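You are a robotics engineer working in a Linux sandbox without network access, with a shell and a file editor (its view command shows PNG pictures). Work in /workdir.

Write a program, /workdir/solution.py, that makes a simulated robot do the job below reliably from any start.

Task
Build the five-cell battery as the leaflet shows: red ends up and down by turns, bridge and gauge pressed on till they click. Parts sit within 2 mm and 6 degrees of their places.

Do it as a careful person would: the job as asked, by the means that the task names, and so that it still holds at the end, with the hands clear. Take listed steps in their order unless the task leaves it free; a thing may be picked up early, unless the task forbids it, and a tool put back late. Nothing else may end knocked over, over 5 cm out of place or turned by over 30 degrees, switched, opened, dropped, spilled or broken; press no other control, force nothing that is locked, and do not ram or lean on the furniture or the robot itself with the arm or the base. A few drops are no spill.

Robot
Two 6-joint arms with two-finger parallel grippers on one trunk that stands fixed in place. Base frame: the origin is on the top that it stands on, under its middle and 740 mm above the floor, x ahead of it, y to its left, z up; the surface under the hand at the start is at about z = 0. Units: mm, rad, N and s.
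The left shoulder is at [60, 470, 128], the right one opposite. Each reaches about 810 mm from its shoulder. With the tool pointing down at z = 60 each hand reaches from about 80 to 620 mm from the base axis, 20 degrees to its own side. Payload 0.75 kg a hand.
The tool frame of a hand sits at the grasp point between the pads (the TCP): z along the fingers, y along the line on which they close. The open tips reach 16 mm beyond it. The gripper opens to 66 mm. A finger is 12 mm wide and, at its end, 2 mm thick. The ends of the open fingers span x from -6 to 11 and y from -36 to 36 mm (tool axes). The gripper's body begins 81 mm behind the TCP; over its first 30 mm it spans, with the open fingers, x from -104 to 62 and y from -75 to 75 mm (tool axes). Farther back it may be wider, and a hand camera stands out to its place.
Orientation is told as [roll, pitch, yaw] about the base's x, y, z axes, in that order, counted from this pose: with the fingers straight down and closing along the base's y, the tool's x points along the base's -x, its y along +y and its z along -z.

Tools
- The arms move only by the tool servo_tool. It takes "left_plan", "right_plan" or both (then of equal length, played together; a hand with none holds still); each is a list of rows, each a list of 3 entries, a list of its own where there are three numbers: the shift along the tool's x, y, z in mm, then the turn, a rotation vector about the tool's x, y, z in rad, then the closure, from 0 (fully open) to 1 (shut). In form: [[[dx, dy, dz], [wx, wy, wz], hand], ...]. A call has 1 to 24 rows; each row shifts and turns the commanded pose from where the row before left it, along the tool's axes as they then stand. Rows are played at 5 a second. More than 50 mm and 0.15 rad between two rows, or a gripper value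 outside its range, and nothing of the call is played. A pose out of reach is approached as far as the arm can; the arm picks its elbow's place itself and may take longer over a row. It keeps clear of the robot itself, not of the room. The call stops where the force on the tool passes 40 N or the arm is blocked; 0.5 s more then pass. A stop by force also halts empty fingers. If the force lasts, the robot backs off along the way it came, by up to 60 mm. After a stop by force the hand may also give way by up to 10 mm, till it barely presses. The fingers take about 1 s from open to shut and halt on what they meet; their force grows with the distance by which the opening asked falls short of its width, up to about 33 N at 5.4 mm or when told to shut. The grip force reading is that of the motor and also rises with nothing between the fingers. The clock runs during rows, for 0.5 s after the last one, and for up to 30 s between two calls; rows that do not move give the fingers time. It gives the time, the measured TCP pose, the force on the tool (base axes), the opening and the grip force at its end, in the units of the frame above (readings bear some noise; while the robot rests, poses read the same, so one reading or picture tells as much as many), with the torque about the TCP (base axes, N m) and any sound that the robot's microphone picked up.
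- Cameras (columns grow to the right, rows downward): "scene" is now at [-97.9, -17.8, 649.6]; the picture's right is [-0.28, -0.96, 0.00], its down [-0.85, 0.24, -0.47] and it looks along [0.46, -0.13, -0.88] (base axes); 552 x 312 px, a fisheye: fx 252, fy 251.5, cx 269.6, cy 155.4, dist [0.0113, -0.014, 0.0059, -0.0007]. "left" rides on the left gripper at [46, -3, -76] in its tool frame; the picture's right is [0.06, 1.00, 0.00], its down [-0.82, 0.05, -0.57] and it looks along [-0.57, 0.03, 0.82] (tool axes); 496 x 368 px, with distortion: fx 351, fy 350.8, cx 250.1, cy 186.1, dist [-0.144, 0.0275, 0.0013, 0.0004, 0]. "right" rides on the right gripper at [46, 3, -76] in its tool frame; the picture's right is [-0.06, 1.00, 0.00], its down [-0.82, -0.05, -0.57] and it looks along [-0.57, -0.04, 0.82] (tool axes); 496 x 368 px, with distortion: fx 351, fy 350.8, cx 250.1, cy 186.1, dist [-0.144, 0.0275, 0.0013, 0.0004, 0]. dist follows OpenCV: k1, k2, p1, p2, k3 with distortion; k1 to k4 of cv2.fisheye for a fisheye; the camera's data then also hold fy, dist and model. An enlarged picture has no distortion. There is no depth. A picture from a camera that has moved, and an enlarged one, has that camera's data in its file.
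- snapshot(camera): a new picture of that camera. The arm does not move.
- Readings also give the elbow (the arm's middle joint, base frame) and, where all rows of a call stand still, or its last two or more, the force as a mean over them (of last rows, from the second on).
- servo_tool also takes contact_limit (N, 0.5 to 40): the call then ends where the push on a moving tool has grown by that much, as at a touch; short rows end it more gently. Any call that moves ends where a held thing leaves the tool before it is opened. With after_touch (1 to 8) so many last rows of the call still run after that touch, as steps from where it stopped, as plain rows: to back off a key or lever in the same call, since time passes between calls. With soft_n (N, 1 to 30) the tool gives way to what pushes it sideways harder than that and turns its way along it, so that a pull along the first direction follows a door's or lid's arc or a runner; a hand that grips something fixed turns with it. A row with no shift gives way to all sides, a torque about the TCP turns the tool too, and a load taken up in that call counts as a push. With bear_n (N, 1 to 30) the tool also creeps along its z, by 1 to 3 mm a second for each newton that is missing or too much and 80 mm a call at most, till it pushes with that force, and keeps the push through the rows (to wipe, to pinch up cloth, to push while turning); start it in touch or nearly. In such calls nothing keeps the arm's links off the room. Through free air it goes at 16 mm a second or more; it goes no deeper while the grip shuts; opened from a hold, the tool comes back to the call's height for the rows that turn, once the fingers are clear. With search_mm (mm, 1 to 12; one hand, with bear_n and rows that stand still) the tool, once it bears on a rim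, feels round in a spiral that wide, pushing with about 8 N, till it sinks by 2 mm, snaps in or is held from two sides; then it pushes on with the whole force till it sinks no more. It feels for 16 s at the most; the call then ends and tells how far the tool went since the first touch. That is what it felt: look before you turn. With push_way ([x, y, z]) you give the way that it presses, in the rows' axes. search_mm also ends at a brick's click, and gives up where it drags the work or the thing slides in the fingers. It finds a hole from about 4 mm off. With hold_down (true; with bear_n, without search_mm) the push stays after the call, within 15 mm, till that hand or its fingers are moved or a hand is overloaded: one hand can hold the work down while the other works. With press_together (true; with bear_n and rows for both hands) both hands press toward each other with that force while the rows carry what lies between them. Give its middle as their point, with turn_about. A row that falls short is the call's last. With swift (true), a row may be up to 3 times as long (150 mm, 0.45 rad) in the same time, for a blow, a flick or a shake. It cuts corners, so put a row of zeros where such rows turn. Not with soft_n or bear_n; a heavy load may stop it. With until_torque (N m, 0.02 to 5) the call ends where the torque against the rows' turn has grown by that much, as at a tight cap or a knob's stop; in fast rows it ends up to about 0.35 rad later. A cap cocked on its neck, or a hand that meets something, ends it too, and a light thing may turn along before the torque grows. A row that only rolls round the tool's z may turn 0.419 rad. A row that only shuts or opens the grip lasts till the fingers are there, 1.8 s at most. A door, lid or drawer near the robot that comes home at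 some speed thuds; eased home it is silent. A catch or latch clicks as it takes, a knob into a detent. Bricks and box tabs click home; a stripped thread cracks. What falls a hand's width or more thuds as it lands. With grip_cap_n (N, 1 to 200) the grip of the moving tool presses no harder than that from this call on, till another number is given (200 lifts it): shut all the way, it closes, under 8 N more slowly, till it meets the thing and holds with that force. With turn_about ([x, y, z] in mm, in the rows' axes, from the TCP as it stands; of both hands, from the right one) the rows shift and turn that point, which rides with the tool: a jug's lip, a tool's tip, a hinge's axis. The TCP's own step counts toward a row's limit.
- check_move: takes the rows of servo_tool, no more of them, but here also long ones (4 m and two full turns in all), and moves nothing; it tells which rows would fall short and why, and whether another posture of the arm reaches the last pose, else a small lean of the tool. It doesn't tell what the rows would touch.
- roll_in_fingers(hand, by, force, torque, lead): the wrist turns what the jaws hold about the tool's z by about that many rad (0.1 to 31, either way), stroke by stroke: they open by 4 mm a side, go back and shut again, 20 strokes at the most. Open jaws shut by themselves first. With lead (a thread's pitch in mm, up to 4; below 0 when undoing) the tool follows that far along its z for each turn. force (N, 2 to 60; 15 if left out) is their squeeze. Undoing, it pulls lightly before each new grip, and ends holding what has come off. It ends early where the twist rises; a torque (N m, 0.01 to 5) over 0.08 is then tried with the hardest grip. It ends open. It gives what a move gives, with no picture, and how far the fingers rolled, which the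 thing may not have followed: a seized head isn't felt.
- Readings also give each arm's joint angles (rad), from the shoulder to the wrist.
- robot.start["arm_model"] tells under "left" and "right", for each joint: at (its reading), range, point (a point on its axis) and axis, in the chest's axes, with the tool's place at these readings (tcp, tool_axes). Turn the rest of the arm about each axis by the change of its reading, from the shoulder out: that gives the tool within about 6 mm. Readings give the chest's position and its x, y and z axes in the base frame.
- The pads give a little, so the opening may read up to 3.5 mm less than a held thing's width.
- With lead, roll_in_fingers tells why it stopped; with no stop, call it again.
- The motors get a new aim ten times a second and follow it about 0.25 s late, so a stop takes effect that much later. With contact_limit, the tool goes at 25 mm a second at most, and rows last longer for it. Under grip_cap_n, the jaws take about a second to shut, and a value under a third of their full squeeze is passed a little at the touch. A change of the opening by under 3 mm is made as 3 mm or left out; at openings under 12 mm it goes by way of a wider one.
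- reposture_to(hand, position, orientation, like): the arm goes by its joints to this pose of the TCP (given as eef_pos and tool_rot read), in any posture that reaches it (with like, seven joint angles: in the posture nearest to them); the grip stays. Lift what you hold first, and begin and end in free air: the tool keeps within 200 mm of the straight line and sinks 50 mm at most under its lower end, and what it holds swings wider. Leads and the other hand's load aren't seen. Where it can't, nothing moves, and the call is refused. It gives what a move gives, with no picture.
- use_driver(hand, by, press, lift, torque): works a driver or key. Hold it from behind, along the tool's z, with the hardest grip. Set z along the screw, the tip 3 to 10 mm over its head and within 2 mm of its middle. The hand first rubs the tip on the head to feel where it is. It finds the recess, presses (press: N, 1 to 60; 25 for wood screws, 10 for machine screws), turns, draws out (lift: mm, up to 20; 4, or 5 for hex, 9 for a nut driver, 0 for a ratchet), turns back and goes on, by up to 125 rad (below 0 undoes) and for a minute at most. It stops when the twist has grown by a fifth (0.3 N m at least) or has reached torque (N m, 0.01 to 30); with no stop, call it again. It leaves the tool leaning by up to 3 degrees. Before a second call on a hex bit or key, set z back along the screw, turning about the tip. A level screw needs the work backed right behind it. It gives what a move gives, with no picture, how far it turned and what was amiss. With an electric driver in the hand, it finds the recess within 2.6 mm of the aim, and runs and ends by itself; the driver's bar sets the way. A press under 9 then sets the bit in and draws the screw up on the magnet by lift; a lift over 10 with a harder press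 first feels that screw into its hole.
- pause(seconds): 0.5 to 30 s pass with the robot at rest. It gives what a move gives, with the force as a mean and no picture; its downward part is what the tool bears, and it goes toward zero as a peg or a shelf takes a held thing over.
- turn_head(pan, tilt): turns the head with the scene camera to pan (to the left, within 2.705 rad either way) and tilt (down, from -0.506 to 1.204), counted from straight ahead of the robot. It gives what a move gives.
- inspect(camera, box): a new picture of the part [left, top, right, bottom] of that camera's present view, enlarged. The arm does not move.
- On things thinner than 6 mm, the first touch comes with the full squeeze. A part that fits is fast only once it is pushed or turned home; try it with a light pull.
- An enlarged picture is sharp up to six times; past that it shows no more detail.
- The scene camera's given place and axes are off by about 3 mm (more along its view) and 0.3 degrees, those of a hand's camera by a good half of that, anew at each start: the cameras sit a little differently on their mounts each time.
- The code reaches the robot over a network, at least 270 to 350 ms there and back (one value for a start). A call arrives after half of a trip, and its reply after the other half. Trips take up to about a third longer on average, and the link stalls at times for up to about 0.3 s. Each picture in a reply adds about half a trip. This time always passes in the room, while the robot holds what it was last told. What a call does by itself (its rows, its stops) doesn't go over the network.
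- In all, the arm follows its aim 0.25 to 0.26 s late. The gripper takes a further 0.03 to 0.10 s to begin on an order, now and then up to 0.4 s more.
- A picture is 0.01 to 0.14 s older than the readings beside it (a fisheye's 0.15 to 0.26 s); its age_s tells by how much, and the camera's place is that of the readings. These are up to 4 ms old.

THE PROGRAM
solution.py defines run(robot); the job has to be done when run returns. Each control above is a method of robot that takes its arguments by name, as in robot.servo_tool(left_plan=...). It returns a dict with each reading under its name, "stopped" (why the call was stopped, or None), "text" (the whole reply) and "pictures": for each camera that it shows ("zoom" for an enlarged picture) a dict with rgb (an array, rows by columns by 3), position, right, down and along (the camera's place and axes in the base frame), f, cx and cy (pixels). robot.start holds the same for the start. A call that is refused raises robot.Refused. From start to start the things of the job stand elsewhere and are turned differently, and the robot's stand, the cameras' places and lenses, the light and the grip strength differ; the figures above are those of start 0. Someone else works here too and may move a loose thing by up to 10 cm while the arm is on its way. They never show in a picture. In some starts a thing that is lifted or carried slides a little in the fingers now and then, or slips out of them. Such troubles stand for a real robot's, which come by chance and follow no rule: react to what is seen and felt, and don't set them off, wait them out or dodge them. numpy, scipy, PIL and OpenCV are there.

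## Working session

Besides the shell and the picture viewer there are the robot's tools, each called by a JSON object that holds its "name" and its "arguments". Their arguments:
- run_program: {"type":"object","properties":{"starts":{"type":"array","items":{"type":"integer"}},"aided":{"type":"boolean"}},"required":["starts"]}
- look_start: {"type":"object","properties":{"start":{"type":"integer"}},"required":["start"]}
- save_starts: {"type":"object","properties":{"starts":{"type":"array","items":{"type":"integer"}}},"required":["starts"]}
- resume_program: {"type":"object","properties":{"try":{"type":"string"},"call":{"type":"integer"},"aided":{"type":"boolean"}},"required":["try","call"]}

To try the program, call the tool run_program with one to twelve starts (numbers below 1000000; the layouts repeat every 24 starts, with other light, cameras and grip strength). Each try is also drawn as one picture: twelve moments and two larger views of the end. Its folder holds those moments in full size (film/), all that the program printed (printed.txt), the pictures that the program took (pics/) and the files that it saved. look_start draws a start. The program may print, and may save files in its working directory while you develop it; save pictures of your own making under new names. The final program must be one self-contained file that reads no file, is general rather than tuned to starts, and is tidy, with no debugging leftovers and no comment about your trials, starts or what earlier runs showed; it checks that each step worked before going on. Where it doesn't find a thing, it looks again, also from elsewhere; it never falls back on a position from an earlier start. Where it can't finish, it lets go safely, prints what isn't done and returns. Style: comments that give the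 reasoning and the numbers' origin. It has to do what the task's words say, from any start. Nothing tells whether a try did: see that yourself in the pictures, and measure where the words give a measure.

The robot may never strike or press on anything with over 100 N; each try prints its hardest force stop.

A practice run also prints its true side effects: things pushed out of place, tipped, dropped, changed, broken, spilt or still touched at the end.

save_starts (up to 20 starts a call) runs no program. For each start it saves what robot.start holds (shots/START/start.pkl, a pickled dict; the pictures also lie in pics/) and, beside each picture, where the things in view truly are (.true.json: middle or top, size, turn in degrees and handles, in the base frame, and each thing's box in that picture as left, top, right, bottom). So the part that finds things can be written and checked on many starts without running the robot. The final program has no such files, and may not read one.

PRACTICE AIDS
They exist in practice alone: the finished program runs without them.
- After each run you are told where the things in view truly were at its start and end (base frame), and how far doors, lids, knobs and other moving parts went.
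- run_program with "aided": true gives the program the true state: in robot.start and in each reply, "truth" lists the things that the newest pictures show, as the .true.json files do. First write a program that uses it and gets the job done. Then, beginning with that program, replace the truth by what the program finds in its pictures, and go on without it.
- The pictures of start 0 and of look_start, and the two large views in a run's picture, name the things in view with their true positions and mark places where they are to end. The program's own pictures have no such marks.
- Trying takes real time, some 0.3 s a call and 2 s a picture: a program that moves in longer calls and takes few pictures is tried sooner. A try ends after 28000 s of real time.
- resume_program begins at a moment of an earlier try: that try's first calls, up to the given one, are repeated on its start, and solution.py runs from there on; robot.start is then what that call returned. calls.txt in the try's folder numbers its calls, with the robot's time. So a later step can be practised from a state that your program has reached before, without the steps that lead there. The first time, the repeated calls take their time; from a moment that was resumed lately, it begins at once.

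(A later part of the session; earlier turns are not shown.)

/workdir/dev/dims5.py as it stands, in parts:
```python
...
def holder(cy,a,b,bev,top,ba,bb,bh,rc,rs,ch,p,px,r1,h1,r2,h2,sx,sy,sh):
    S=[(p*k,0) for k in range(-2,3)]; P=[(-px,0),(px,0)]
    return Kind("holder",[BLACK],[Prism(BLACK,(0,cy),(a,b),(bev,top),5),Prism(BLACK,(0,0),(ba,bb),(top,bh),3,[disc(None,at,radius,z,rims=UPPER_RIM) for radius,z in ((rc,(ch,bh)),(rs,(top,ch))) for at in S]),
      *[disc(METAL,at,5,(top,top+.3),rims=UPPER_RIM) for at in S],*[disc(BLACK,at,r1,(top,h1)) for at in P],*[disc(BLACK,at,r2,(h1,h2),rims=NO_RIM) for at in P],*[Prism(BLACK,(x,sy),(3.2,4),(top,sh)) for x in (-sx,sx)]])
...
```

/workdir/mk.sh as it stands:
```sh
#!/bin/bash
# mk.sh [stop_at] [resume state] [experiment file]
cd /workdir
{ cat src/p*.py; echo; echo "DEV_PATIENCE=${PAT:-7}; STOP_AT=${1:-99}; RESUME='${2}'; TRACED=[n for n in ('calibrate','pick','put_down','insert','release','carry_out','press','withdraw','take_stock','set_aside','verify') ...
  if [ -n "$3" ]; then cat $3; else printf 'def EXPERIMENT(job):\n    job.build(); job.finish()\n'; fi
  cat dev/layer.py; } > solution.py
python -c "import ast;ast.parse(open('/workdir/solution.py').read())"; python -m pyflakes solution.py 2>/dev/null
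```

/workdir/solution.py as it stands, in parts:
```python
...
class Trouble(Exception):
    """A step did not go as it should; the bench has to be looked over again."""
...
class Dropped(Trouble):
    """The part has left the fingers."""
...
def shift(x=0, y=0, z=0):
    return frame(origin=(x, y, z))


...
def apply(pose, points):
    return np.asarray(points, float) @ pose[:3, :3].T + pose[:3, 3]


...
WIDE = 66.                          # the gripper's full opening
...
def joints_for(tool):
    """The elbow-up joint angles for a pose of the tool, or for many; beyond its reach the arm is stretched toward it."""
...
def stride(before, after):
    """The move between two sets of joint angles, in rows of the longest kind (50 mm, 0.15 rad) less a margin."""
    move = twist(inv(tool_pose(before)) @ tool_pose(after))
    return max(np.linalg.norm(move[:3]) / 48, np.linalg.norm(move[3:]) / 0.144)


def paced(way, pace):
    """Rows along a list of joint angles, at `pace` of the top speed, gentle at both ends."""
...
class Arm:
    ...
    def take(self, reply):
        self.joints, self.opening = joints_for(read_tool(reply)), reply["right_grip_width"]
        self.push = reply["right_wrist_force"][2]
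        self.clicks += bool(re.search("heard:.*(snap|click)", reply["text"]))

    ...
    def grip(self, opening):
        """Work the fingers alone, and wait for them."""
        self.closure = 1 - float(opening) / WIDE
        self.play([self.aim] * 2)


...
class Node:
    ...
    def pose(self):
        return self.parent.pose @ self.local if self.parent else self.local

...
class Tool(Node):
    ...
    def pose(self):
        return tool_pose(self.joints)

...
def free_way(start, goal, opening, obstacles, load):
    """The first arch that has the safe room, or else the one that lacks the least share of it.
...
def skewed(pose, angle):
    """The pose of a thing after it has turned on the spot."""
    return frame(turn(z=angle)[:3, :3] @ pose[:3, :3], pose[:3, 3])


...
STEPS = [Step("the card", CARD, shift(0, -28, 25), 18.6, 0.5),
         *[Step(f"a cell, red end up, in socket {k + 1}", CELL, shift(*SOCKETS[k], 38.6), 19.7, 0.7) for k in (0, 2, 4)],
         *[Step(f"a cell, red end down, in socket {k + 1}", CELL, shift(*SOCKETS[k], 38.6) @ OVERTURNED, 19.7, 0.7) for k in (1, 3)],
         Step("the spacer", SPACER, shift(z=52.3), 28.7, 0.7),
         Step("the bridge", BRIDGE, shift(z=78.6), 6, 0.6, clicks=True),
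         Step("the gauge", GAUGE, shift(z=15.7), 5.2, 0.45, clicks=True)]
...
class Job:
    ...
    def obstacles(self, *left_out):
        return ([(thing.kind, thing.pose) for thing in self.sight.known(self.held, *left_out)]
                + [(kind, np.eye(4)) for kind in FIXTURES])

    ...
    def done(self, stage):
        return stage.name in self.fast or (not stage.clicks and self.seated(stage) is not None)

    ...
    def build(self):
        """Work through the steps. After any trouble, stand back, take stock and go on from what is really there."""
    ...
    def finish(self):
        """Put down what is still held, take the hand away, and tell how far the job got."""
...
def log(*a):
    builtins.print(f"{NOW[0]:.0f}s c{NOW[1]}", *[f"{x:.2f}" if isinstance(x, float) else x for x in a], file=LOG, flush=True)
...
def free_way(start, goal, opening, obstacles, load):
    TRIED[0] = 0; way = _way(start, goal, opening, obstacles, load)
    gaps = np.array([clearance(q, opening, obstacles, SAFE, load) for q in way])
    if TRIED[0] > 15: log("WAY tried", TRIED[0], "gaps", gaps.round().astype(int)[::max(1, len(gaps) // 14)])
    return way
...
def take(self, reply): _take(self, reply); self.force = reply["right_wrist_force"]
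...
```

```bash
cd /workdir; grep -n "" runs/030_start35/log.txt | sed -n '/c540 /,$p' | cut -c1-230 | head -120; cat runs/030_start35/printed.txt
```

```text
561:808s c540   #182 head gauge True m0.94 q0.95 n1 moved [ 2.6 -1.7  2.8] [ 1.2 -0.4 -0.2] sig [3.4 3.  2.2]
562:808s c540 STATE c540 after call 540
563:808s c540 offsets deg [-0.26 -0.02  0.22  0.84  0.67 -2.53] mount [1.25 0.55 1.57]
564:808s c540 DO carry_out the gauge
565:808s c550 DO pick gauge@[ 201. -503.   12.] up[-0.36 -0.24  0.9 ] cost 9.7 skew -0.2 w34 at [0. 1. 1.] dir [ 0.   0.6 -0.8]
566:819s c551     follow n7 at [ 219. -502.   73.] err [ 2.2 -0.5  0.9] dq [  2 -11   2  -4 -11  -1] F [1.9, -0.1, 0.8] w 53.60
567:819s c552   #183 hand gauge True m0.91 q0.93 n1 moved [ 0.2  0.6 -0.5] [-0.8  0.4 -0. ] sig [3.2 2.9 1.9]
568:822s c553     follow n4 at [ 211. -504.   45.] err [ 0.1 -1.6 -0.2] dq [-6 12 -7 -3  7 -2] F [0.4, -0.5, 2.4] w 53.60
569:822s c554   #184 hand gauge True m0.92 q0.94 n1 moved [-0.  -0.  -0.1] [ 0.1 -0.  -0. ] sig [0.4 0.7 1.4]
570:824s c555     follow n2 at [ 212. -502.   45.] err [ 0.3  0.5 -0.4] dq [-1  1  1  4 -3 -1] F [2.7, -0.3, -0.1] w 53.60
571:826s c556     follow n5 at [ 208. -504.   28.] err [ 0.1 -0.3  0.1] dq [-2  7 -5  1  6 -2] F [1.0, 0.6, 2.5] w 53.60
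572:830s c558     follow n4 at [ 208. -503.   64.] err [0.2 0.6 1.9] dq [ -3 -10  -2   6   5  -9] F [-0.1, -0.4, -2.7] w 32.90
573:830s c558 DO insert the gauge @[ 272. -169.   94.] up[0. 0. 1.]
574:836s c559     follow n19 at [ 275. -178.  137.] err [-0.5  0.3 -2.6] dq [ 3  4  4 -1 -7  1] F [-2.5, -2.0, -0.3] w 32.90
575:836s c560   #185 head holder True m0.93 q0.87 n1 moved [ 0.7 -0.3 -1.2] [ 0.  -0.7  0.1] sig [0.8 0.5 1.2]
576:836s c560   #186 head bridge True m0.96 q0.97 n1 moved [-1.   1.2  2.4] [ 0.2  0.3 -0. ] sig [0.8 0.5 1.2]
577:836s c560   #187 head gauge True m0.94 q0.93 n1 moved [-3.1  3.3  7.2] [ 1.5 -0.1 -0.8] sig [2.5 2.9 3.4]
578:836s c561   #188 hand holder True m0.97 q0.93 n1 moved [-0.5  0.3  0.2] [ 0.   0.1 -0.1] sig [1.9 1.8 1.9]
579:836s c561   #189 hand bridge True m0.86 q0.94 n1 moved [ 1.  -0.5 -1.2] [ 1.   0.3 -0.1] sig [0.9 0.4 1.7]
580:836s c561   #190 hand gauge True m0.89 q0.96 n1 moved [-0.3  0.7  1.6] [1.2 0.1 0.1] sig [0.7 0.8 1.8]
581:840s c562     follow n4 at [ 277. -180.  116.] err [ 0.8 -0.2  0.2] dq [ -5   5  -7   1  11 -11] F [0.0, -0.1, 1.9] w 32.90
582:840s c563   #191 head holder True m0.94 q0.89 n1 moved [ 0.8 -0.5 -1.3] [ 0.1 -0.8  0.1] sig [0.8 0.6 1.2]
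583:840s c563   #192 head bridge True m0.95 q0.95 n1 moved [-1.3  1.2  2.5] [ 0.   0.2 -0. ] sig [0.8 0.5 1.2]
584:840s c563   #193 head gauge True m0.85 q0.94 n1 moved [-6.3  3.1  9.6] [-1.  -0.1 -0.3] sig [0.9 0.7 1.5]
585:840s c564   #194 hand holder True m0.95 q0.93 n1 moved [-0.1  0.4 -0. ] [0.  0.  0.1] sig [0.7 0.4 1.3]
586:840s c564   #195 hand bridge True m0.88 q0.93 n1 moved [0.1 0.  2.1] [ 0.  -0.3  0.2] sig [0.5 0.3 1.3]
587:840s c564   #196 hand gauge True m0.86 q0.94 n2 moved [-0.  -0.3 -1.3] [-7.2 -0.1 -0.2] sig [0.3 0.4 1. ]
588:844s c565     follow n6 at [ 277. -180.  112.] err [0.5 0.6 1.3] dq [-1  1 -5 -2  5  0] F [0.6, 0.3, 1.0] w 32.90
589:846s c566     follow n2 at [ 277. -181.  112.] err [0.7 0.1 1. ] dq [ -5   2  -3   5   7 -12] F [0.7, 2.0, -0.4] w 32.90
590:847s c567     follow n2 at [ 277. -181.  112.] err [ 0.3 -0.3  0.4] dq [-3  0  1  5  2 -8] F [2.7, 0.7, 0.1] w 32.90
591:847s c567 NOTE aim [ 0.28 -0.26  8.15]
592:849s c568     follow n2 at [ 276. -181.  108.] err [ 0.2 -0.2 -0.9] dq [ 0  1  3  3 -4 -1] F [0.6, 0.0, 1.4] w 32.90
593:850s c569     follow n2 at [ 276. -180.  107.] err [ 0.1  0.4 -0.3] dq [ 0  2 -1  3  0 -5] F [-0.5, -0.6, 1.8] w 32.90
594:852s c570     follow n2 at [ 276. -181.  106.] err [0.3 0.2 1.1] dq [ -2  -3   2   9  -1 -10] F [1.4, -2.9, 6.3] w 32.90
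595:853s c571     follow n2 at [ 277. -181.  106.] err [0.4 0.3 1.8] dq [-1 -3 -1  3  3 -1] F [-2.4, -3.7, 3.9] w 32.90
596:855s c572     follow n2 at [ 276. -180.  105.] err [0.2 0.8 2.8] dq [-1 -6  2 12  0 -8] F [-1.8, -4.1, 8.7] w 32.90
597:855s c572 NOTE height 2.17 [0.43 0.97 2.17]
598:856s c573     follow n2 at [ 276. -180.  105.] err [0.2 0.7 2.4] dq [-2 -4  1 12  3 -9] F [-3.3, -3.3, 4.7] w 32.90
599:858s c574     follow n3 at [ 276. -180.  105.] err [0.2 1.2 4.7] dq [-2 -9 -1 11  5 -6] F [1.7, -1.7, 11.1] w 32.90
600:860s c575     follow n3 at [ 276. -179.  104.] err [0.2 2.1 6.5] dq [  0 -13  -1  16   5  -6] F [-0.3, -6.3, 17.7] w 32.90
601:861s c576     follow n3 at [ 276. -179.  104.] err [0.3 2.3 8.9] dq [ -1 -18  -5  12  10   3] F [-3.5, -6.0, 18.8] w 32.90
602:863s c577     follow n4 at [ 277. -178.  104.] err [ 0.3  2.8 11.5] dq [ -1 -24  -4  18  11   0] F [-5.4, -6.7, 19.5] w 32.90
603:865s c578     follow n4 at [ 276. -178.  104.] err [ 0.3  3.2 12.6] dq [ -2 -27  -2  26  11  -4] F [-3.4, -7.3, 23.1] w 32.90
604:867s c579     follow n4 at [ 277. -178.  104.] err [ 0.4  3.3 13.6] dq [ -3 -29  -4  25  13  -1] F [-3.1, -8.0, 23.1] w 32.90
605:867s c580   #197 head holder True m0.92 q0.86 n1 moved [ 1.7  0.8 -1.3] [-0.9 -0.5  0.1] sig [1.2 1.1 1.1]
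606:867s c580   #198 head bridge True m0.91 q0.88 n1 moved [-1.4  3.6  3.3] [-1.2  0.2 -0.1] sig [0.8 0.5 1.1]
607:867s c580   #199 head gauge True m0.80 q0.90 n1 moved [-12.9   7.8  23.5] [ 4.2 -1.   1.1] sig [1.1 1.3 2.8]
608:867s c581   #200 hand holder True m0.89 q0.83 n1 moved [ 0.7 -0.9  1. ] [-0.2 -0.2  0.1] sig [0.9 0.7 0.9]
609:867s c581   #201 hand bridge True m0.85 q0.86 n1 moved [ 0.2 -0.   3.7] [ 0.7 -0.  -0.1] sig [0.5 0.3 0.8]
610:867s c581   #202 hand gauge True m0.82 q0.92 n1 moved [-0.2  0.1 -3.2] [-4.1 -0.2  0.7] sig [0.4 0.8 1.2]
611:867s c581 NOTE height after look 2.45 [ 0.96 -0.04  2.46]
612:867s c581 DO release
613:870s c582     follow n2 at [ 277. -178.  104.] err [-0.4 -0.4  0.4] dq [-2 -2  2  3  3 -4] F [-1.6, -1.9, 2.6] w 32.90
614:874s c584     follow n5 at [ 281. -211.  136.] err [-0.3 -1.6 -0.1] dq [-7  0  2  2  9 -9] F [0.3, 0.6, -2.0] w 41.10
615:874s c584 DO verify the gauge gauge@[ 273. -166.   97.] up[-0.   -0.02  1.  ]
616:874s c585   #203 head holder True m0.95 q0.89 n1 moved [ 1.  -1.2 -1.4] [ 0.  -0.8 -0.2] sig [1.2 1.1 1.1]
617:874s c585   #204 head bridge True m0.91 q0.90 n1 moved [-1.5  0.8  2.7] [ 0.1  0.1 -0.1] sig [0.8 0.5 1.1]
618:874s c585   #205 head gauge True m0.89 q0.92 n1 moved [-3.8  1.9  7.6] [-1.   2.  -0.9] sig [1.7 1.6 1.9]
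619:874s c586   #206 hand holder True m0.82 q0.69 n1 moved [ 0.6 -0.4  0.1] [-0.1 -0.1  0.1] sig [0.9 0.6 0.8]
620:874s c586   #207 hand bridge True m0.95 q0.95 n1 moved [ 0.   0.3 -2.5] [-0.6  0.1  0.1] sig [0.5 0.4 0.7]
621:874s c586   #208 hand gauge True m0.91 q0.98 n1 moved [-0.7  1.5 -0.7] [-2.2 -0.6  0.1] sig [0.9 0.7 1.3]
622:874s c586 NOTE seat error [-0.02  0.12  1.87 -0.04  0.01 -0.01]
623:874s c586 DO press the gauge
624:881s c587     follow n18 at [ 279. -166.  144.] err [-0.4 -1.5 -1.2] dq [-2 -1  6  2 -1  3] F [-2.4, -3.1, -0.5] w 0.00
625:881s c588   #209 head holder True m0.95 q0.91 n1 moved [ 1.6 -0.8 -2.5] [-0.1 -0.8 -0.1] sig [0.7 0.4 1.1]
626:881s c588   #210 head gauge True m0.69 q0.67 n2 moved [-13.4   6.6  21.6] [-0.4 -0.7 -0.2] sig [0.7 0.5 1.1]
627:881s c589   #211 hand holder True m0.89 q0.89 n1 moved [0.1 1.  0.2] [ 0.1 -0.1 -0. ] sig [1.6 1.7 1.4]
628:881s c589   #212 hand gauge True m0.95 q0.93 n1 moved [-0.6  0.3  1.1] [ 0.1  0.2 -0.2] sig [1.2 0.4 1.3]
629:884s c590     follow n3 at [ 279. -163.  128.] err [ 0.9  0.8 -0.3] dq [-2  4 -5  3  1  1] F [0.4, 0.9, 0.9] w 0.00
630:886s c591     follow n2 at [ 279. -163.  128.] err [ 0.4  0.5 -0.8] dq [ 2  4 -3 -3  1  1] F [2.2, 2.6, 0.0] w 0.00
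631:888s c592     follow n2 at [ 277. -162.  126.] err [-1.8  1.1 -0.4] dq [ 1  1  0  9  1 -4] F [2.1, 3.5, 1.4] w 0.00
632:889s c593     follow n2 at [ 278. -164.  123.] err [-0.6 -0.3 -0.4] dq [ 1 -2  4  0 -3  7] F [1.1, 1.0, 1.6] w 0.00
633:890s c594     follow n2 at [ 278. -163.  122.] err [-0.4  0.3  0.9] dq [ 1 -2 -1  0  1  1] F [-1.0, -0.5, 2.1] w 0.00
634:892s c595     follow n2 at [ 278. -163.  120.] err [-0.1  0.4  1.8] dq [ 1 -4 -2  0  1 -1] F [0.7, 0.3, 13.0] w 0.00
635:894s c596     follow n2 at [ 278. -162.  120.] err [-0.   0.9  4.2] dq [ 1 -7 -5  0  5 -2] F [-1.0, -0.5, 15.4] w 0.00
636:895s c597     follow n3 at [ 278. -162.  120.] err [-0.4  1.7  6.8] dq [  2 -13  -6   3   5  -2] F [-1.3, -2.5, 18.1] w 0.00
637:897s c598 TEXT servo_tool ['heard: snap']
638:897s c598     follow n3 at [ 278. -162.  120.] err [-0.5  1.1  8.4] dq [  2 -19  -4   1   4   1] F [-2.4, -3.3, 22.2] w 0.00
639:899s c599     follow n5 at [ 278. -163.  162.] err [ 0.1 -0.5 -2.3] dq [-3  6  0  4  4 -6] F [-0.4, -0.4, -1.9] w 0.00
640:901s c600 DO verify the gauge gauge@[ 273. -167.   94.] up[0.01 0.   1.  ]
641:901s c601   #213 head holder True m0.95 q0.91 n1 moved [ 1.3 -0.3 -2. ] [-0.1 -0.8  0. ] sig [1.2 1.1 1.1]
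642:901s c601   #214 head bridge True m0.89 q0.85 n1 moved [-1.1  0.7  1.9] [ 0.5  0.2 -0. ] sig [0.8 0.5 1.1]
643:901s c601   #215 head gauge True m0.85 q0.90 n4 moved [-3.5  1.7  6.2] [-0.7  1.9 -0.6] sig [1.6 1.6 1.8]
644:901s c602   #216 hand holder True m0.91 q0.91 n1 moved [-0.1 -0.3 -0.9] [-0.1  0.1 -0.1] sig [0.8 0.5 1. ]
645:901s c602   #217 hand bridge True m0.96 q0.98 n1 moved [-0.  -0.3 -0.7] [-0.   0.2  0.1] sig [0.5 0.3 0.9]
646:901s c602   #218 hand gauge True m0.96 q0.94 n1 moved [-0.5  0.1 -0. ] [0.1 0.5 0.1] sig [1.  0.7 1.5]
647:901s c602 NOTE seat error [-0.15  0.01  0.56 -0.01  0.02 -0.  ]
648:901s c602 STATE c602 after call 602
649:901s c602 DO withdraw
650:906s c603     follow n11 at [ 300. -480.  263.] err [-2.6  1.2  2.3] dq [  5 -15   5   0  -1   3] F [2.7, 0.3, 1.3] w 30.00
651:906s c603 TROUBLE The battery is built; bridge and gauge have clicked.
652:906s c603 END real 1044.87 cpu 140.79
802s A setback: a pose was out of reach.
906s The battery is built; bridge and gauge have clicked.
```

```bash
cd /workdir; grep -n "" runs/030_start48/log.txt | tail -45 | cut -c1-230; echo; grep -n "" runs/030_start31/log.txt | grep -A22 -B8 "#161" | cut -c1-230
```

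```text
485:553s c343   #165 head gauge True m0.83 q0.92 n1 moved [ 1. -0.  4.] [ 0.3 -1.1  1.1] sig [2.9 1.8 3.2]
486:553s c344   #166 hand holder True m0.93 q0.93 n1 moved [-1.2 -0.5  0.3] [-0.1  0.1  0.1] sig [1.8 1.5 1.8]
487:553s c344   #167 hand bridge True m0.89 q0.94 n1 moved [0.1 0.6 0.6] [-0.2 -0.1  0.2] sig [0.5 0.5 1.5]
488:553s c344   #168 hand gauge True m0.91 q0.97 n1 moved [ 0.8 -0.2 -0.6] [-0.5  0.1  0.2] sig [1.2 0.6 1.8]
489:556s c345     follow n4 at [ 286. -144.  113.] err [ 0.6 -0.8 -1.5] dq [-3  4  0  0  2 -2] F [3.3, 4.0, 0.1] w 16.90
490:556s c346   #169 head holder True m0.94 q0.88 n1 moved [-0.8  0.7 -1.5] [0.7 0.7 0. ] sig [0.8 0.7 1.1]
491:556s c346   #170 head bridge True m0.92 q0.96 n1 moved [ 1.1 -0.9  2.2] [-0.4 -0.4 -0.2] sig [0.7 0.5 1.1]
492:556s c346   #171 head gauge True m0.76 q0.87 n45 moved [ 14.1 -10.4  16.4] [  3.  -12.   -3.3] sig [1.  0.6 1.5]
493:556s c347   #172 hand holder True m0.92 q0.92 n1 moved [-0.2 -0.1 -0.5] [ 0.  -0.1  0.1] sig [0.6 0.5 0.8]
494:556s c347   #173 hand bridge True m0.94 q0.97 n1 moved [-0.1  0.2  0.1] [-0.1 -0.1  0.1] sig [0.4 0.3 0.8]
495:556s c347   #174 hand gauge True m0.89 q0.93 n1 moved [1.1 0.9 4.8] [-6.7  6.9  4.3] sig [5.3 1.2 3.5]
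496:561s c348     follow n5 at [ 285. -144.  115.] err [ 0.4 -1.3 -2.8] dq [-3  5  3  1  0 -5] F [3.3, 4.8, 0.0] w 16.90
497:563s c349     follow n2 at [ 285. -143.  117.] err [ 0.4 -0.1 -0.8] dq [-1  3 -1  0  0 -4] F [0.3, -0.4, -2.2] w 16.90
498:564s c350     follow n2 at [ 285. -142.  119.] err [0.3 0.1 0.5] dq [ 0 -1 -1 -1  0  6] F [2.3, 2.8, -0.9] w 16.90
499:564s c350 NOTE aim [-0.33 -0.02  8.14]
500:566s c351     follow n2 at [ 284. -143.  115.] err [-0.4 -0.7 -0.9] dq [-1 -3  7  1 -6  1] F [1.1, 1.9, 1.5] w 16.90
501:567s c352     follow n2 at [ 285. -142.  116.] err [0.7 0.4 1.6] dq [-1 -2 -4  0  1  2] F [-2.5, -3.5, -0.9] w 16.90
502:568s c353     follow n2 at [ 285. -143.  112.] err [ 0.4 -0.2 -0.2] dq [-1 -1  2 -1 -3 -3] F [-0.2, 0.2, -0.2] w 16.90
503:570s c354     follow n2 at [ 284. -142.  110.] err [-0.3  0.2 -0.4] dq [-1 -3  5  3 -6  4] F [0.5, 2.0, 2.7] w 16.90
504:571s c355     follow n2 at [ 284. -142.  110.] err [-0.1  0.3  1. ] dq [ 2 -2 -1 -2  1  5] F [-2.1, -2.0, -0.8] w 16.90
505:573s c356     follow n2 at [ 284. -142.  107.] err [-0.6  0.2  0.4] dq [ 1 -4  4  1 -4  3] F [1.5, 2.9, 10.1] w 16.90
506:574s c357     follow n2 at [ 284. -142.  108.] err [-0.4  0.2  2.1] dq [ 0 -3 -4  2  6  2] F [-3.4, -2.9, -0.1] w 16.90
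507:576s c358     follow n2 at [ 284. -142.  107.] err [-0.3  0.3  2.5] dq [ 1 -6 -1  1  1  2] F [2.7, 2.7, 16.0] w 16.90
508:576s c358 NOTE height -3.37 [ 0.12 -0.47 -3.37]
509:577s c359     follow n2 at [ 284. -142.  107.] err [-0.3  0.2  2.6] dq [ 0 -6  0  1  1  2] F [0.4, 1.8, 8.3] w 16.70
510:579s c360     follow n3 at [ 284. -142.  107.] err [-0.3  0.2  5. ] dq [  0 -11  -1   2   4   0] F [2.7, 2.9, 16.8] w 16.70
511:580s c361     follow n3 at [ 284. -142.  107.] err [-0.2  0.2  7.1] dq [  0 -16  -3   2   6  -1] F [1.9, 1.0, 18.6] w 16.90
512:582s c362 TEXT servo_tool ['heard: snap']
513:582s c362     follow n3 at [ 284. -142.  105.] err [-0.1  0.3  8.4] dq [ -1 -21   0   3   2  -1] F [1.4, 3.5, 12.8] w 16.90
514:582s c362 DO release
515:583s c363     follow n2 at [ 284. -142.  105.] err [-0.1 -0.1 -0.1] dq [ 1 -1  2 -1 -2  1] F [0.9, 1.6, -1.5] w 16.90
516:587s c365     follow n5 at [ 294. -138.  151.] err [ 0.3 -0.7  1.6] dq [ 0 -2 -2 -3  4  0] F [-0.8, -1.3, -2.8] w 24.90
517:587s c365 DO verify the gauge gauge@[ 270. -151.   89.] up[-0.   -0.02  1.  ]
518:587s c366   #175 head holder True m0.94 q0.88 n1 moved [-0.7  0.8 -1.3] [ 0.6  0.7 -0.1] sig [1.2 1.1 1.1]
519:587s c366   #176 head bridge True m0.90 q0.92 n1 moved [ 1.1 -0.9  2.3] [-0.2 -0.2 -0.2] sig [0.7 0.6 1.1]
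520:587s c366   #177 head gauge True m0.88 q0.95 n1 moved [-3.8  2.4 -5. ] [-0.3 -0.4 -0.7] sig [1.6 1.6 1.9]
521:587s c367   #178 hand holder True m0.95 q0.95 n1 moved [0.3 0.3 0.7] [-0.1 -0.  -0.1] sig [0.7 0.6 0.7]
522:587s c367   #179 hand bridge True m0.96 q0.95 n1 moved [-0.3  0.1 -1.3] [-0.   0.   0.1] sig [0.4 0.2 0.7]
523:587s c367   #180 hand gauge True m0.94 q0.98 n1 moved [ 0.9 -0.5 -0.6] [-0.7 -0.2 -0.1] sig [0.9 0.7 1.4]
524:587s c367 NOTE seat error [ 0.49 -0.28  1.37 -0.01 -0.01 -0.01]
525:587s c367 STATE c367 after call 367
526:587s c367 DO withdraw
527:592s c368     follow n12 at [ 308. -486.  263.] err [-2.6  0.9  2.6] dq [ -7 -14   2  12   2  -2] F [3.5, -0.6, 1.6] w 24.90
528:592s c368 TROUBLE The battery is built; bridge and gauge have clicked.
529:592s c368 END real 753.29 cpu 77.34

465:516s c328   #159 hand holder True m0.97 q0.97 n1 moved [0.  0.1 0.4] [ 0.   0.1 -0. ] sig [1.  0.6 0.8]
466:516s c328   #160 hand bridge True m0.98 q0.98 n1 moved [-0.1  0.1  0.3] [-0.1  0.4  0.3] sig [0.8 0.8 1.5]
467:516s c328 NOTE seat error [-0.07 -0.2   0.01 -0.01 -0.01 -0.  ]
468:516s c328 STATE c328 after call 328
469:516s c328 offsets deg [ 1.08  0.18 -0.14 -3.28  0.16  0.05] mount [-0.62 -0.21 -0.62]
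470:516s c328 DO carry_out the gauge
471:516s c336 DO pick gauge@[ 199. -510.   14.] up[-0.08  0.31  0.95] cost 6.8 skew 0 w34 at [0. 1. 1.] dir [ 0.    0.34 -0.94]
472:525s c337     follow n11 at [ 213. -480.   66.] err [ 0.8  2.7 -1.4] dq [ -2   1   0  14 -10 -12] F [-0.1, 0.0, 2.2] w 50.40
473:525s c338   #161 hand gauge False m0.51 q0.34 n84 moved [-2.7 -3.1 -2.2] [-6.4 -3.7  9.8] sig [3.2 3.3 1.7]
474:525s c340   #162 hand gauge True m0.98 q0.97 n1 moved [ 0. -0.  0.] [ 0.1 -0.1 -0.1] sig [20.  17.8 10.1]
475:525s c340 TROUBLE A setback: the gauge is not where it was.
476:525s c340 STATE c340 after call 340
477:525s c340 DO withdraw
478:530s c341     follow n4 at [ 220. -470.   96.] err [-0.2  1.5  2.7] dq [  5 -15  -1   4   5  -8] F [0.4, 0.3, -2.2] w 50.40
479:532s c342     follow n3 at [ 219. -469.  140.] err [-1.4  0.8  2.1] dq [  4 -15   2   2   3  -8] F [1.8, -0.2, -2.5] w 50.40
480:534s c343     follow n6 at [ 301. -473.  258.] err [ 0.8  0.4 -2.2] dq [-1 12 -2  4  6 -8] F [-2.1, 0.1, -2.2] w 50.40
481:534s c343 DO take_stock
482:534s c344   #163 head leaflet True m0.88 q0.79 n1 moved [-0.3 -1.8 -9.1] [ 0.5 -0.7  0.2] sig [3.4 1.7 3.6]
483:534s c345   #164 head parts board True m0.96 q0.93 n1 moved [-2.1 -5.2  3.6] [-0.4 -0.   0.4] sig [3.1 3.1 1.1]
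484:534s c346   #165 head rack True m0.91 q0.87 n1 moved [ 1.3 -3.2  4.8] [-0.5 -0.1 -0.4] sig [3.1 3.1 1. ]
485:534s c347   #166 head holder True m0.91 q0.82 n1 moved [-0.2  0.5 -1.1] [0.5 0.3 0.1] sig [3.1 3.1 1. ]
486:534s c348   #167 head gauge True m0.85 q0.83 n1 moved [ 3.9 -0.3  7.4] [ 1.4 -0.4 -0.2] sig [3.3 3.  2.2]
487:534s c348 STATE c348 after call 348
488:534s c348 offsets deg [ 1.05  0.19 -0.16 -3.3   0.17  0.04] mount [-0.63 -0.24 -0.53]
489:534s c348 DO carry_out the gauge
490:534s c356 DO pick gauge@[ 202. -512.   12.] up[-0.45 -0.11  0.89] cost 7.8 skew 0 w34 at [0. 1. 1.] dir [ 0.   0.6 -0.8]
491:543s c357     follow n7 at [ 213. -501.   73.] err [-1.1  0.6  1.3] dq [ -3 -22   9   4  -3  -3] F [3.0, 0.0, -0.2] w 50.40
492:543s c358   #168 hand gauge True m0.93 q0.94 n1 moved [ 1.5 -0.8 -1.1] [-0.3 -0.4 -0.4] sig [3.2 3.  2. ]
493:546s c359     follow n4 at [ 211. -501.   43.] err [ 0.9  0.8 -2.3] dq [ 5 14 -1  1 -8  5] F [-0.6, 0.4, 2.2] w 50.40
494:546s c360   #169 hand gauge True m0.94 q0.95 n1 moved [-0.  -0.2 -0.5] [-0.2  0.   0. ] sig [0.4 0.7 1.4]
495:548s c361     follow n2 at [ 211. -502.   46.] err [0.4 0.2 0.3] dq [ 2 -2  0  0 -1  2] F [2.2, -0.2, -1.4] w 50.40
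```

```bash
cd /workdir; grep -l "left the" runs/*/log.txt; grep -h -B6 -A10 "left the tool" runs/*/log.txt | cut -c1-250 | head -60; ls runs | wc -l; cat tmp/e_hold.py; cat tmp/e1.py
```

```text
runs/014_start9/log.txt
282s c181   #1 hand bridge True m0.94 q0.93 moved [-0.4 -0.4 -0.3] [-0.  0. -0.] sig [0.5 0.5 0.6]
284s c182     follow n2 at [ 346. -385.   43.] err [-2.8 -0.4 -1. ] dq [ 1 -2  6  1  2 -5] F [-2.4, -1.2, -0.2] w 48.00
285s c183     follow n2 at [ 348. -384.   43.] err [-0.3  0.  -0.3] dq [-1  0  2  2 -1 -1] F [-2.8, -1.1, 1.2] w 48.00
287s c184     follow n3 at [ 347. -384.   24.] err [-1.2  0.2 -1.7] dq [ 1  1  6  1 -7  3] F [-0.1, 0.2, 2.1] w 48.00
288s c185     follow n2 at [ 347. -384.   26.] err [-0.8  0.5  0.1] dq [ 1  1 -2  2  5 -2] F [-0.2, -0.3, -2.9] w 48.00
291s c187     follow n4 at [ 349. -383.   65.] err [0.1 0.9 3.6] dq [ 3 -8 -5  0 10  9] F [-0.2, -0.1, -4.4] w 31.50
294s c188 TEXT servo_tool ['stopped in row 6 (right hand): the held thing left the tool; the commanded pose is now the measured one']
294s c188     follow n8 at [ 306. -235.  138.] err [ 13.5 -46.3  13.3] dq [-112 -141  127   -9  -66 -123] F [1.2, 1.6, 0.9] w 0.00
294s c188 Traceback (most recent call last):
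  File "solution.py", line 1372, in run
    if RESUME: EXPERIMENT(load_state(robot, RESUME))
               ~~~~~~~~~~^^^^^^^^^^^^^^^^^^^^^^^^^^^
  File "solution.py", line 1286, in EXPERIMENT
    self.travel(tool_at(34)); self.slipped(2); self.look([holder, part], head=True)
    ~~~~~~~~~~~^^^^^^^^^^^^^
  File "solution.py", line 1121, in travel
    self.arm.follow(paced(way - self.tool.offsets, 0.75), opening)
--
         ~~~~~~~^^^^^^^^^^^^^^^^^^^^^
  File "solution.py", line 591, in follow
    self.play(aims + aims[-1:])
    ~~~~~~~~~^^^^^^^^^^^^^^^^^^
  File "solution.py", line 581, in play
    raise Trouble(f"the arm stopped: {self.reply['stopped']}")
<run_path>.Trouble: the arm stopped: stopped in row 6 (right hand): the held thing left the tool; the commanded pose is now the measured one

294s c188 END real 178.95
76
def EXPERIMENT(job):
    job.pick(*job.choose(STEPS[3]))
    save_state(job,"held")
def trial_insert(self, stage, target):
    part, base = self.held, self.base(stage)
    seat = inv(base.pose) @ target
    nose = apply(inv(seat), (*seat[:2, 3], apply(seat, part.kind.corners)[:, 2].min()))
    def tool_at(height, aside=(0, 0)): return lifted(base.pose @ shift(*aside) @ seat, height) @ inv(part.local)
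    def off(): return apply(inv(base.pose) @ part.pose, nose) - apply(seat, nose)
    def look(s): self.look_at_load(s, self.holder, base)
    self.travel(tool_at(stage.depth + 28)); look(2)
    clicks = self.arm.clicks
    for aside in TRIALS:
        self.straight(tool_at(stage.depth + 7), free=False)
        self.sight.nudged(self.holder, 0.5); look(0.5)
        self.home_in(tool_at(stage.depth + 2.5, aside), stage.aim, 8, apply(part.local, nose))
        log("NOTE ==== ", aside, "aim", off(), "holder", self.holder.pose[:2, 3], "grip", np.degrees(twist(part.local)[3:]), part.local[:3, 3])
        cut = 12 if stage.depth > 10 else 0
        self.lower(tool_at(cut, aside), stage.depth + 2.5 - cut, TOUCH, (0.75 * stage.depth - cut, stage.depth + 4.5 - cut))
        log("NOTE   end", off())
        self.sight.nudged(self.holder, 1); look(1); log("NOTE   after look", off())
        if self.arm.clicks > clicks: break
        if off()[2] < stage.depth - 1: self.straight(lifted(self.tool.pose, stage.depth + 2 - off()[2]), 0.1, free=False)
    raise SystemExit
TRIALS = [(0, 0), (0, 1.2), (0, -1.2), (1.3, 0), (-1.3, 0), (1, 1.5), (-1, -1.8), (0, 0)]
def EXPERIMENT(job):
    Job.insert = trial_insert
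    job.carry_out(STEPS[8])
```

```bash
cd /workdir; ls -d runs/*start9 runs/*start33; cat > tmp/inject.py <<'EOF'
# development only: inject drops and a wrong belief of the holder's place
FAULTS = {}
_init = Job.__init__
def init(self, robot):
    _init(self, robot)
    rng = np.random.default_rng(int(abs(robot.start["right_eef_pos"][0] * 1000 + robot.start["right_eef_pos"][1] * 10)) + SEED)
    FAULTS["rng"] = rng
    picks = rng.choice(len(MENU), COUNT, replace=False)
    FAULTS["todo"] = dict(MENU[k] for k in picks)
    log("TROUBLE Not a trouble, faults:", FAULTS["todo"])
Job.__init__ = init
_travel = Job.travel
def travel(self, tool, opening=None):
    stage = next((k for k, s in enumerate(STEPS) if not self.done(s)), None)
    if self.held and self.calibrated and stage in FAULTS["todo"] and NOW[2] in ("insert", "put_down"):
        rng, what = FAULTS["rng"], FAULTS["todo"].pop(stage)
        if what == "drop":
            load = apply(self.held.local, self.held.kind.skin)
            way = free_way(self.tool.joints, joints_for(tool), self.arm.opening, self.obstacles(), load)
            rows = paced(way - self.tool.offsets, 0.75)
            n = int(rng.uniform(0.1, 0.95) * len(rows)); rows = rows[:n + 3]
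            aims = [self.arm.aim]
            for r in rows: aims.extend(np.linspace(aims[-1], r - self.arm.sag, int(1.03 * stride(aims[-1], r - self.arm.sag)) + 2)[1:])
            plan = [self.arm.row(a, b) for a, b in zip(aims, aims[1:])][:24]
            for row in plan[max(0, len(plan) - 3):]: row[2] = max(0, 1 - (self.arm.load + 14) / WIDE)
            self.arm.take(self.arm.robot.servo_tool(right_plan=plan)); self.arm.aim = aims[len(plan)]
            log("TROUBLE A drop injected", self.held.kind.name, self.held.pose[:3, 3].round())
            load, self.arm.load = self.arm.load, None
            self.arm.grip(load + 20); self.arm.grip(0)
            raise Dropped("the part has left the fingers")
        else:
            a = rng.uniform(0, 6.28); d = rng.uniform(20, 90)
            ghost = shift(d * np.cos(a), d * np.sin(a)) @ skewed(self.holder.local, rng.uniform(-0.3, 0.3))
            log("TROUBLE A belief shift injected", (ghost[:2, 3] - self.holder.local[:2, 3]).round())
            truth = self.holder.local; self.holder.local = ghost
            raise Trouble("the holder is not where it was")
    return _travel(self, tool, opening)
Job.travel = travel
SEED, COUNT = 0, 3
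MENU = [(1, "drop"), (2, "shift"), (3, "drop"), (4, "shift"), (5, "drop"), (6, "drop"), (7, "drop"), (8, "drop"), (8, "shift"), (7, "shift")]
def EXPERIMENT(job):
    job.build(); job.finish()
EOF
PAT=12 ./mk.sh 99 "" tmp/inject.py; grep -n "^class Job" solution.py
```

```text
runs/006_start9
runs/007_start9
runs/009_start9
runs/012_start9
runs/013_start9
runs/014_start9
runs/015_start9
runs/016_start9
runs/017_start9
runs/018_start9
runs/019_start9
runs/030_start33
1285:class Job:
```

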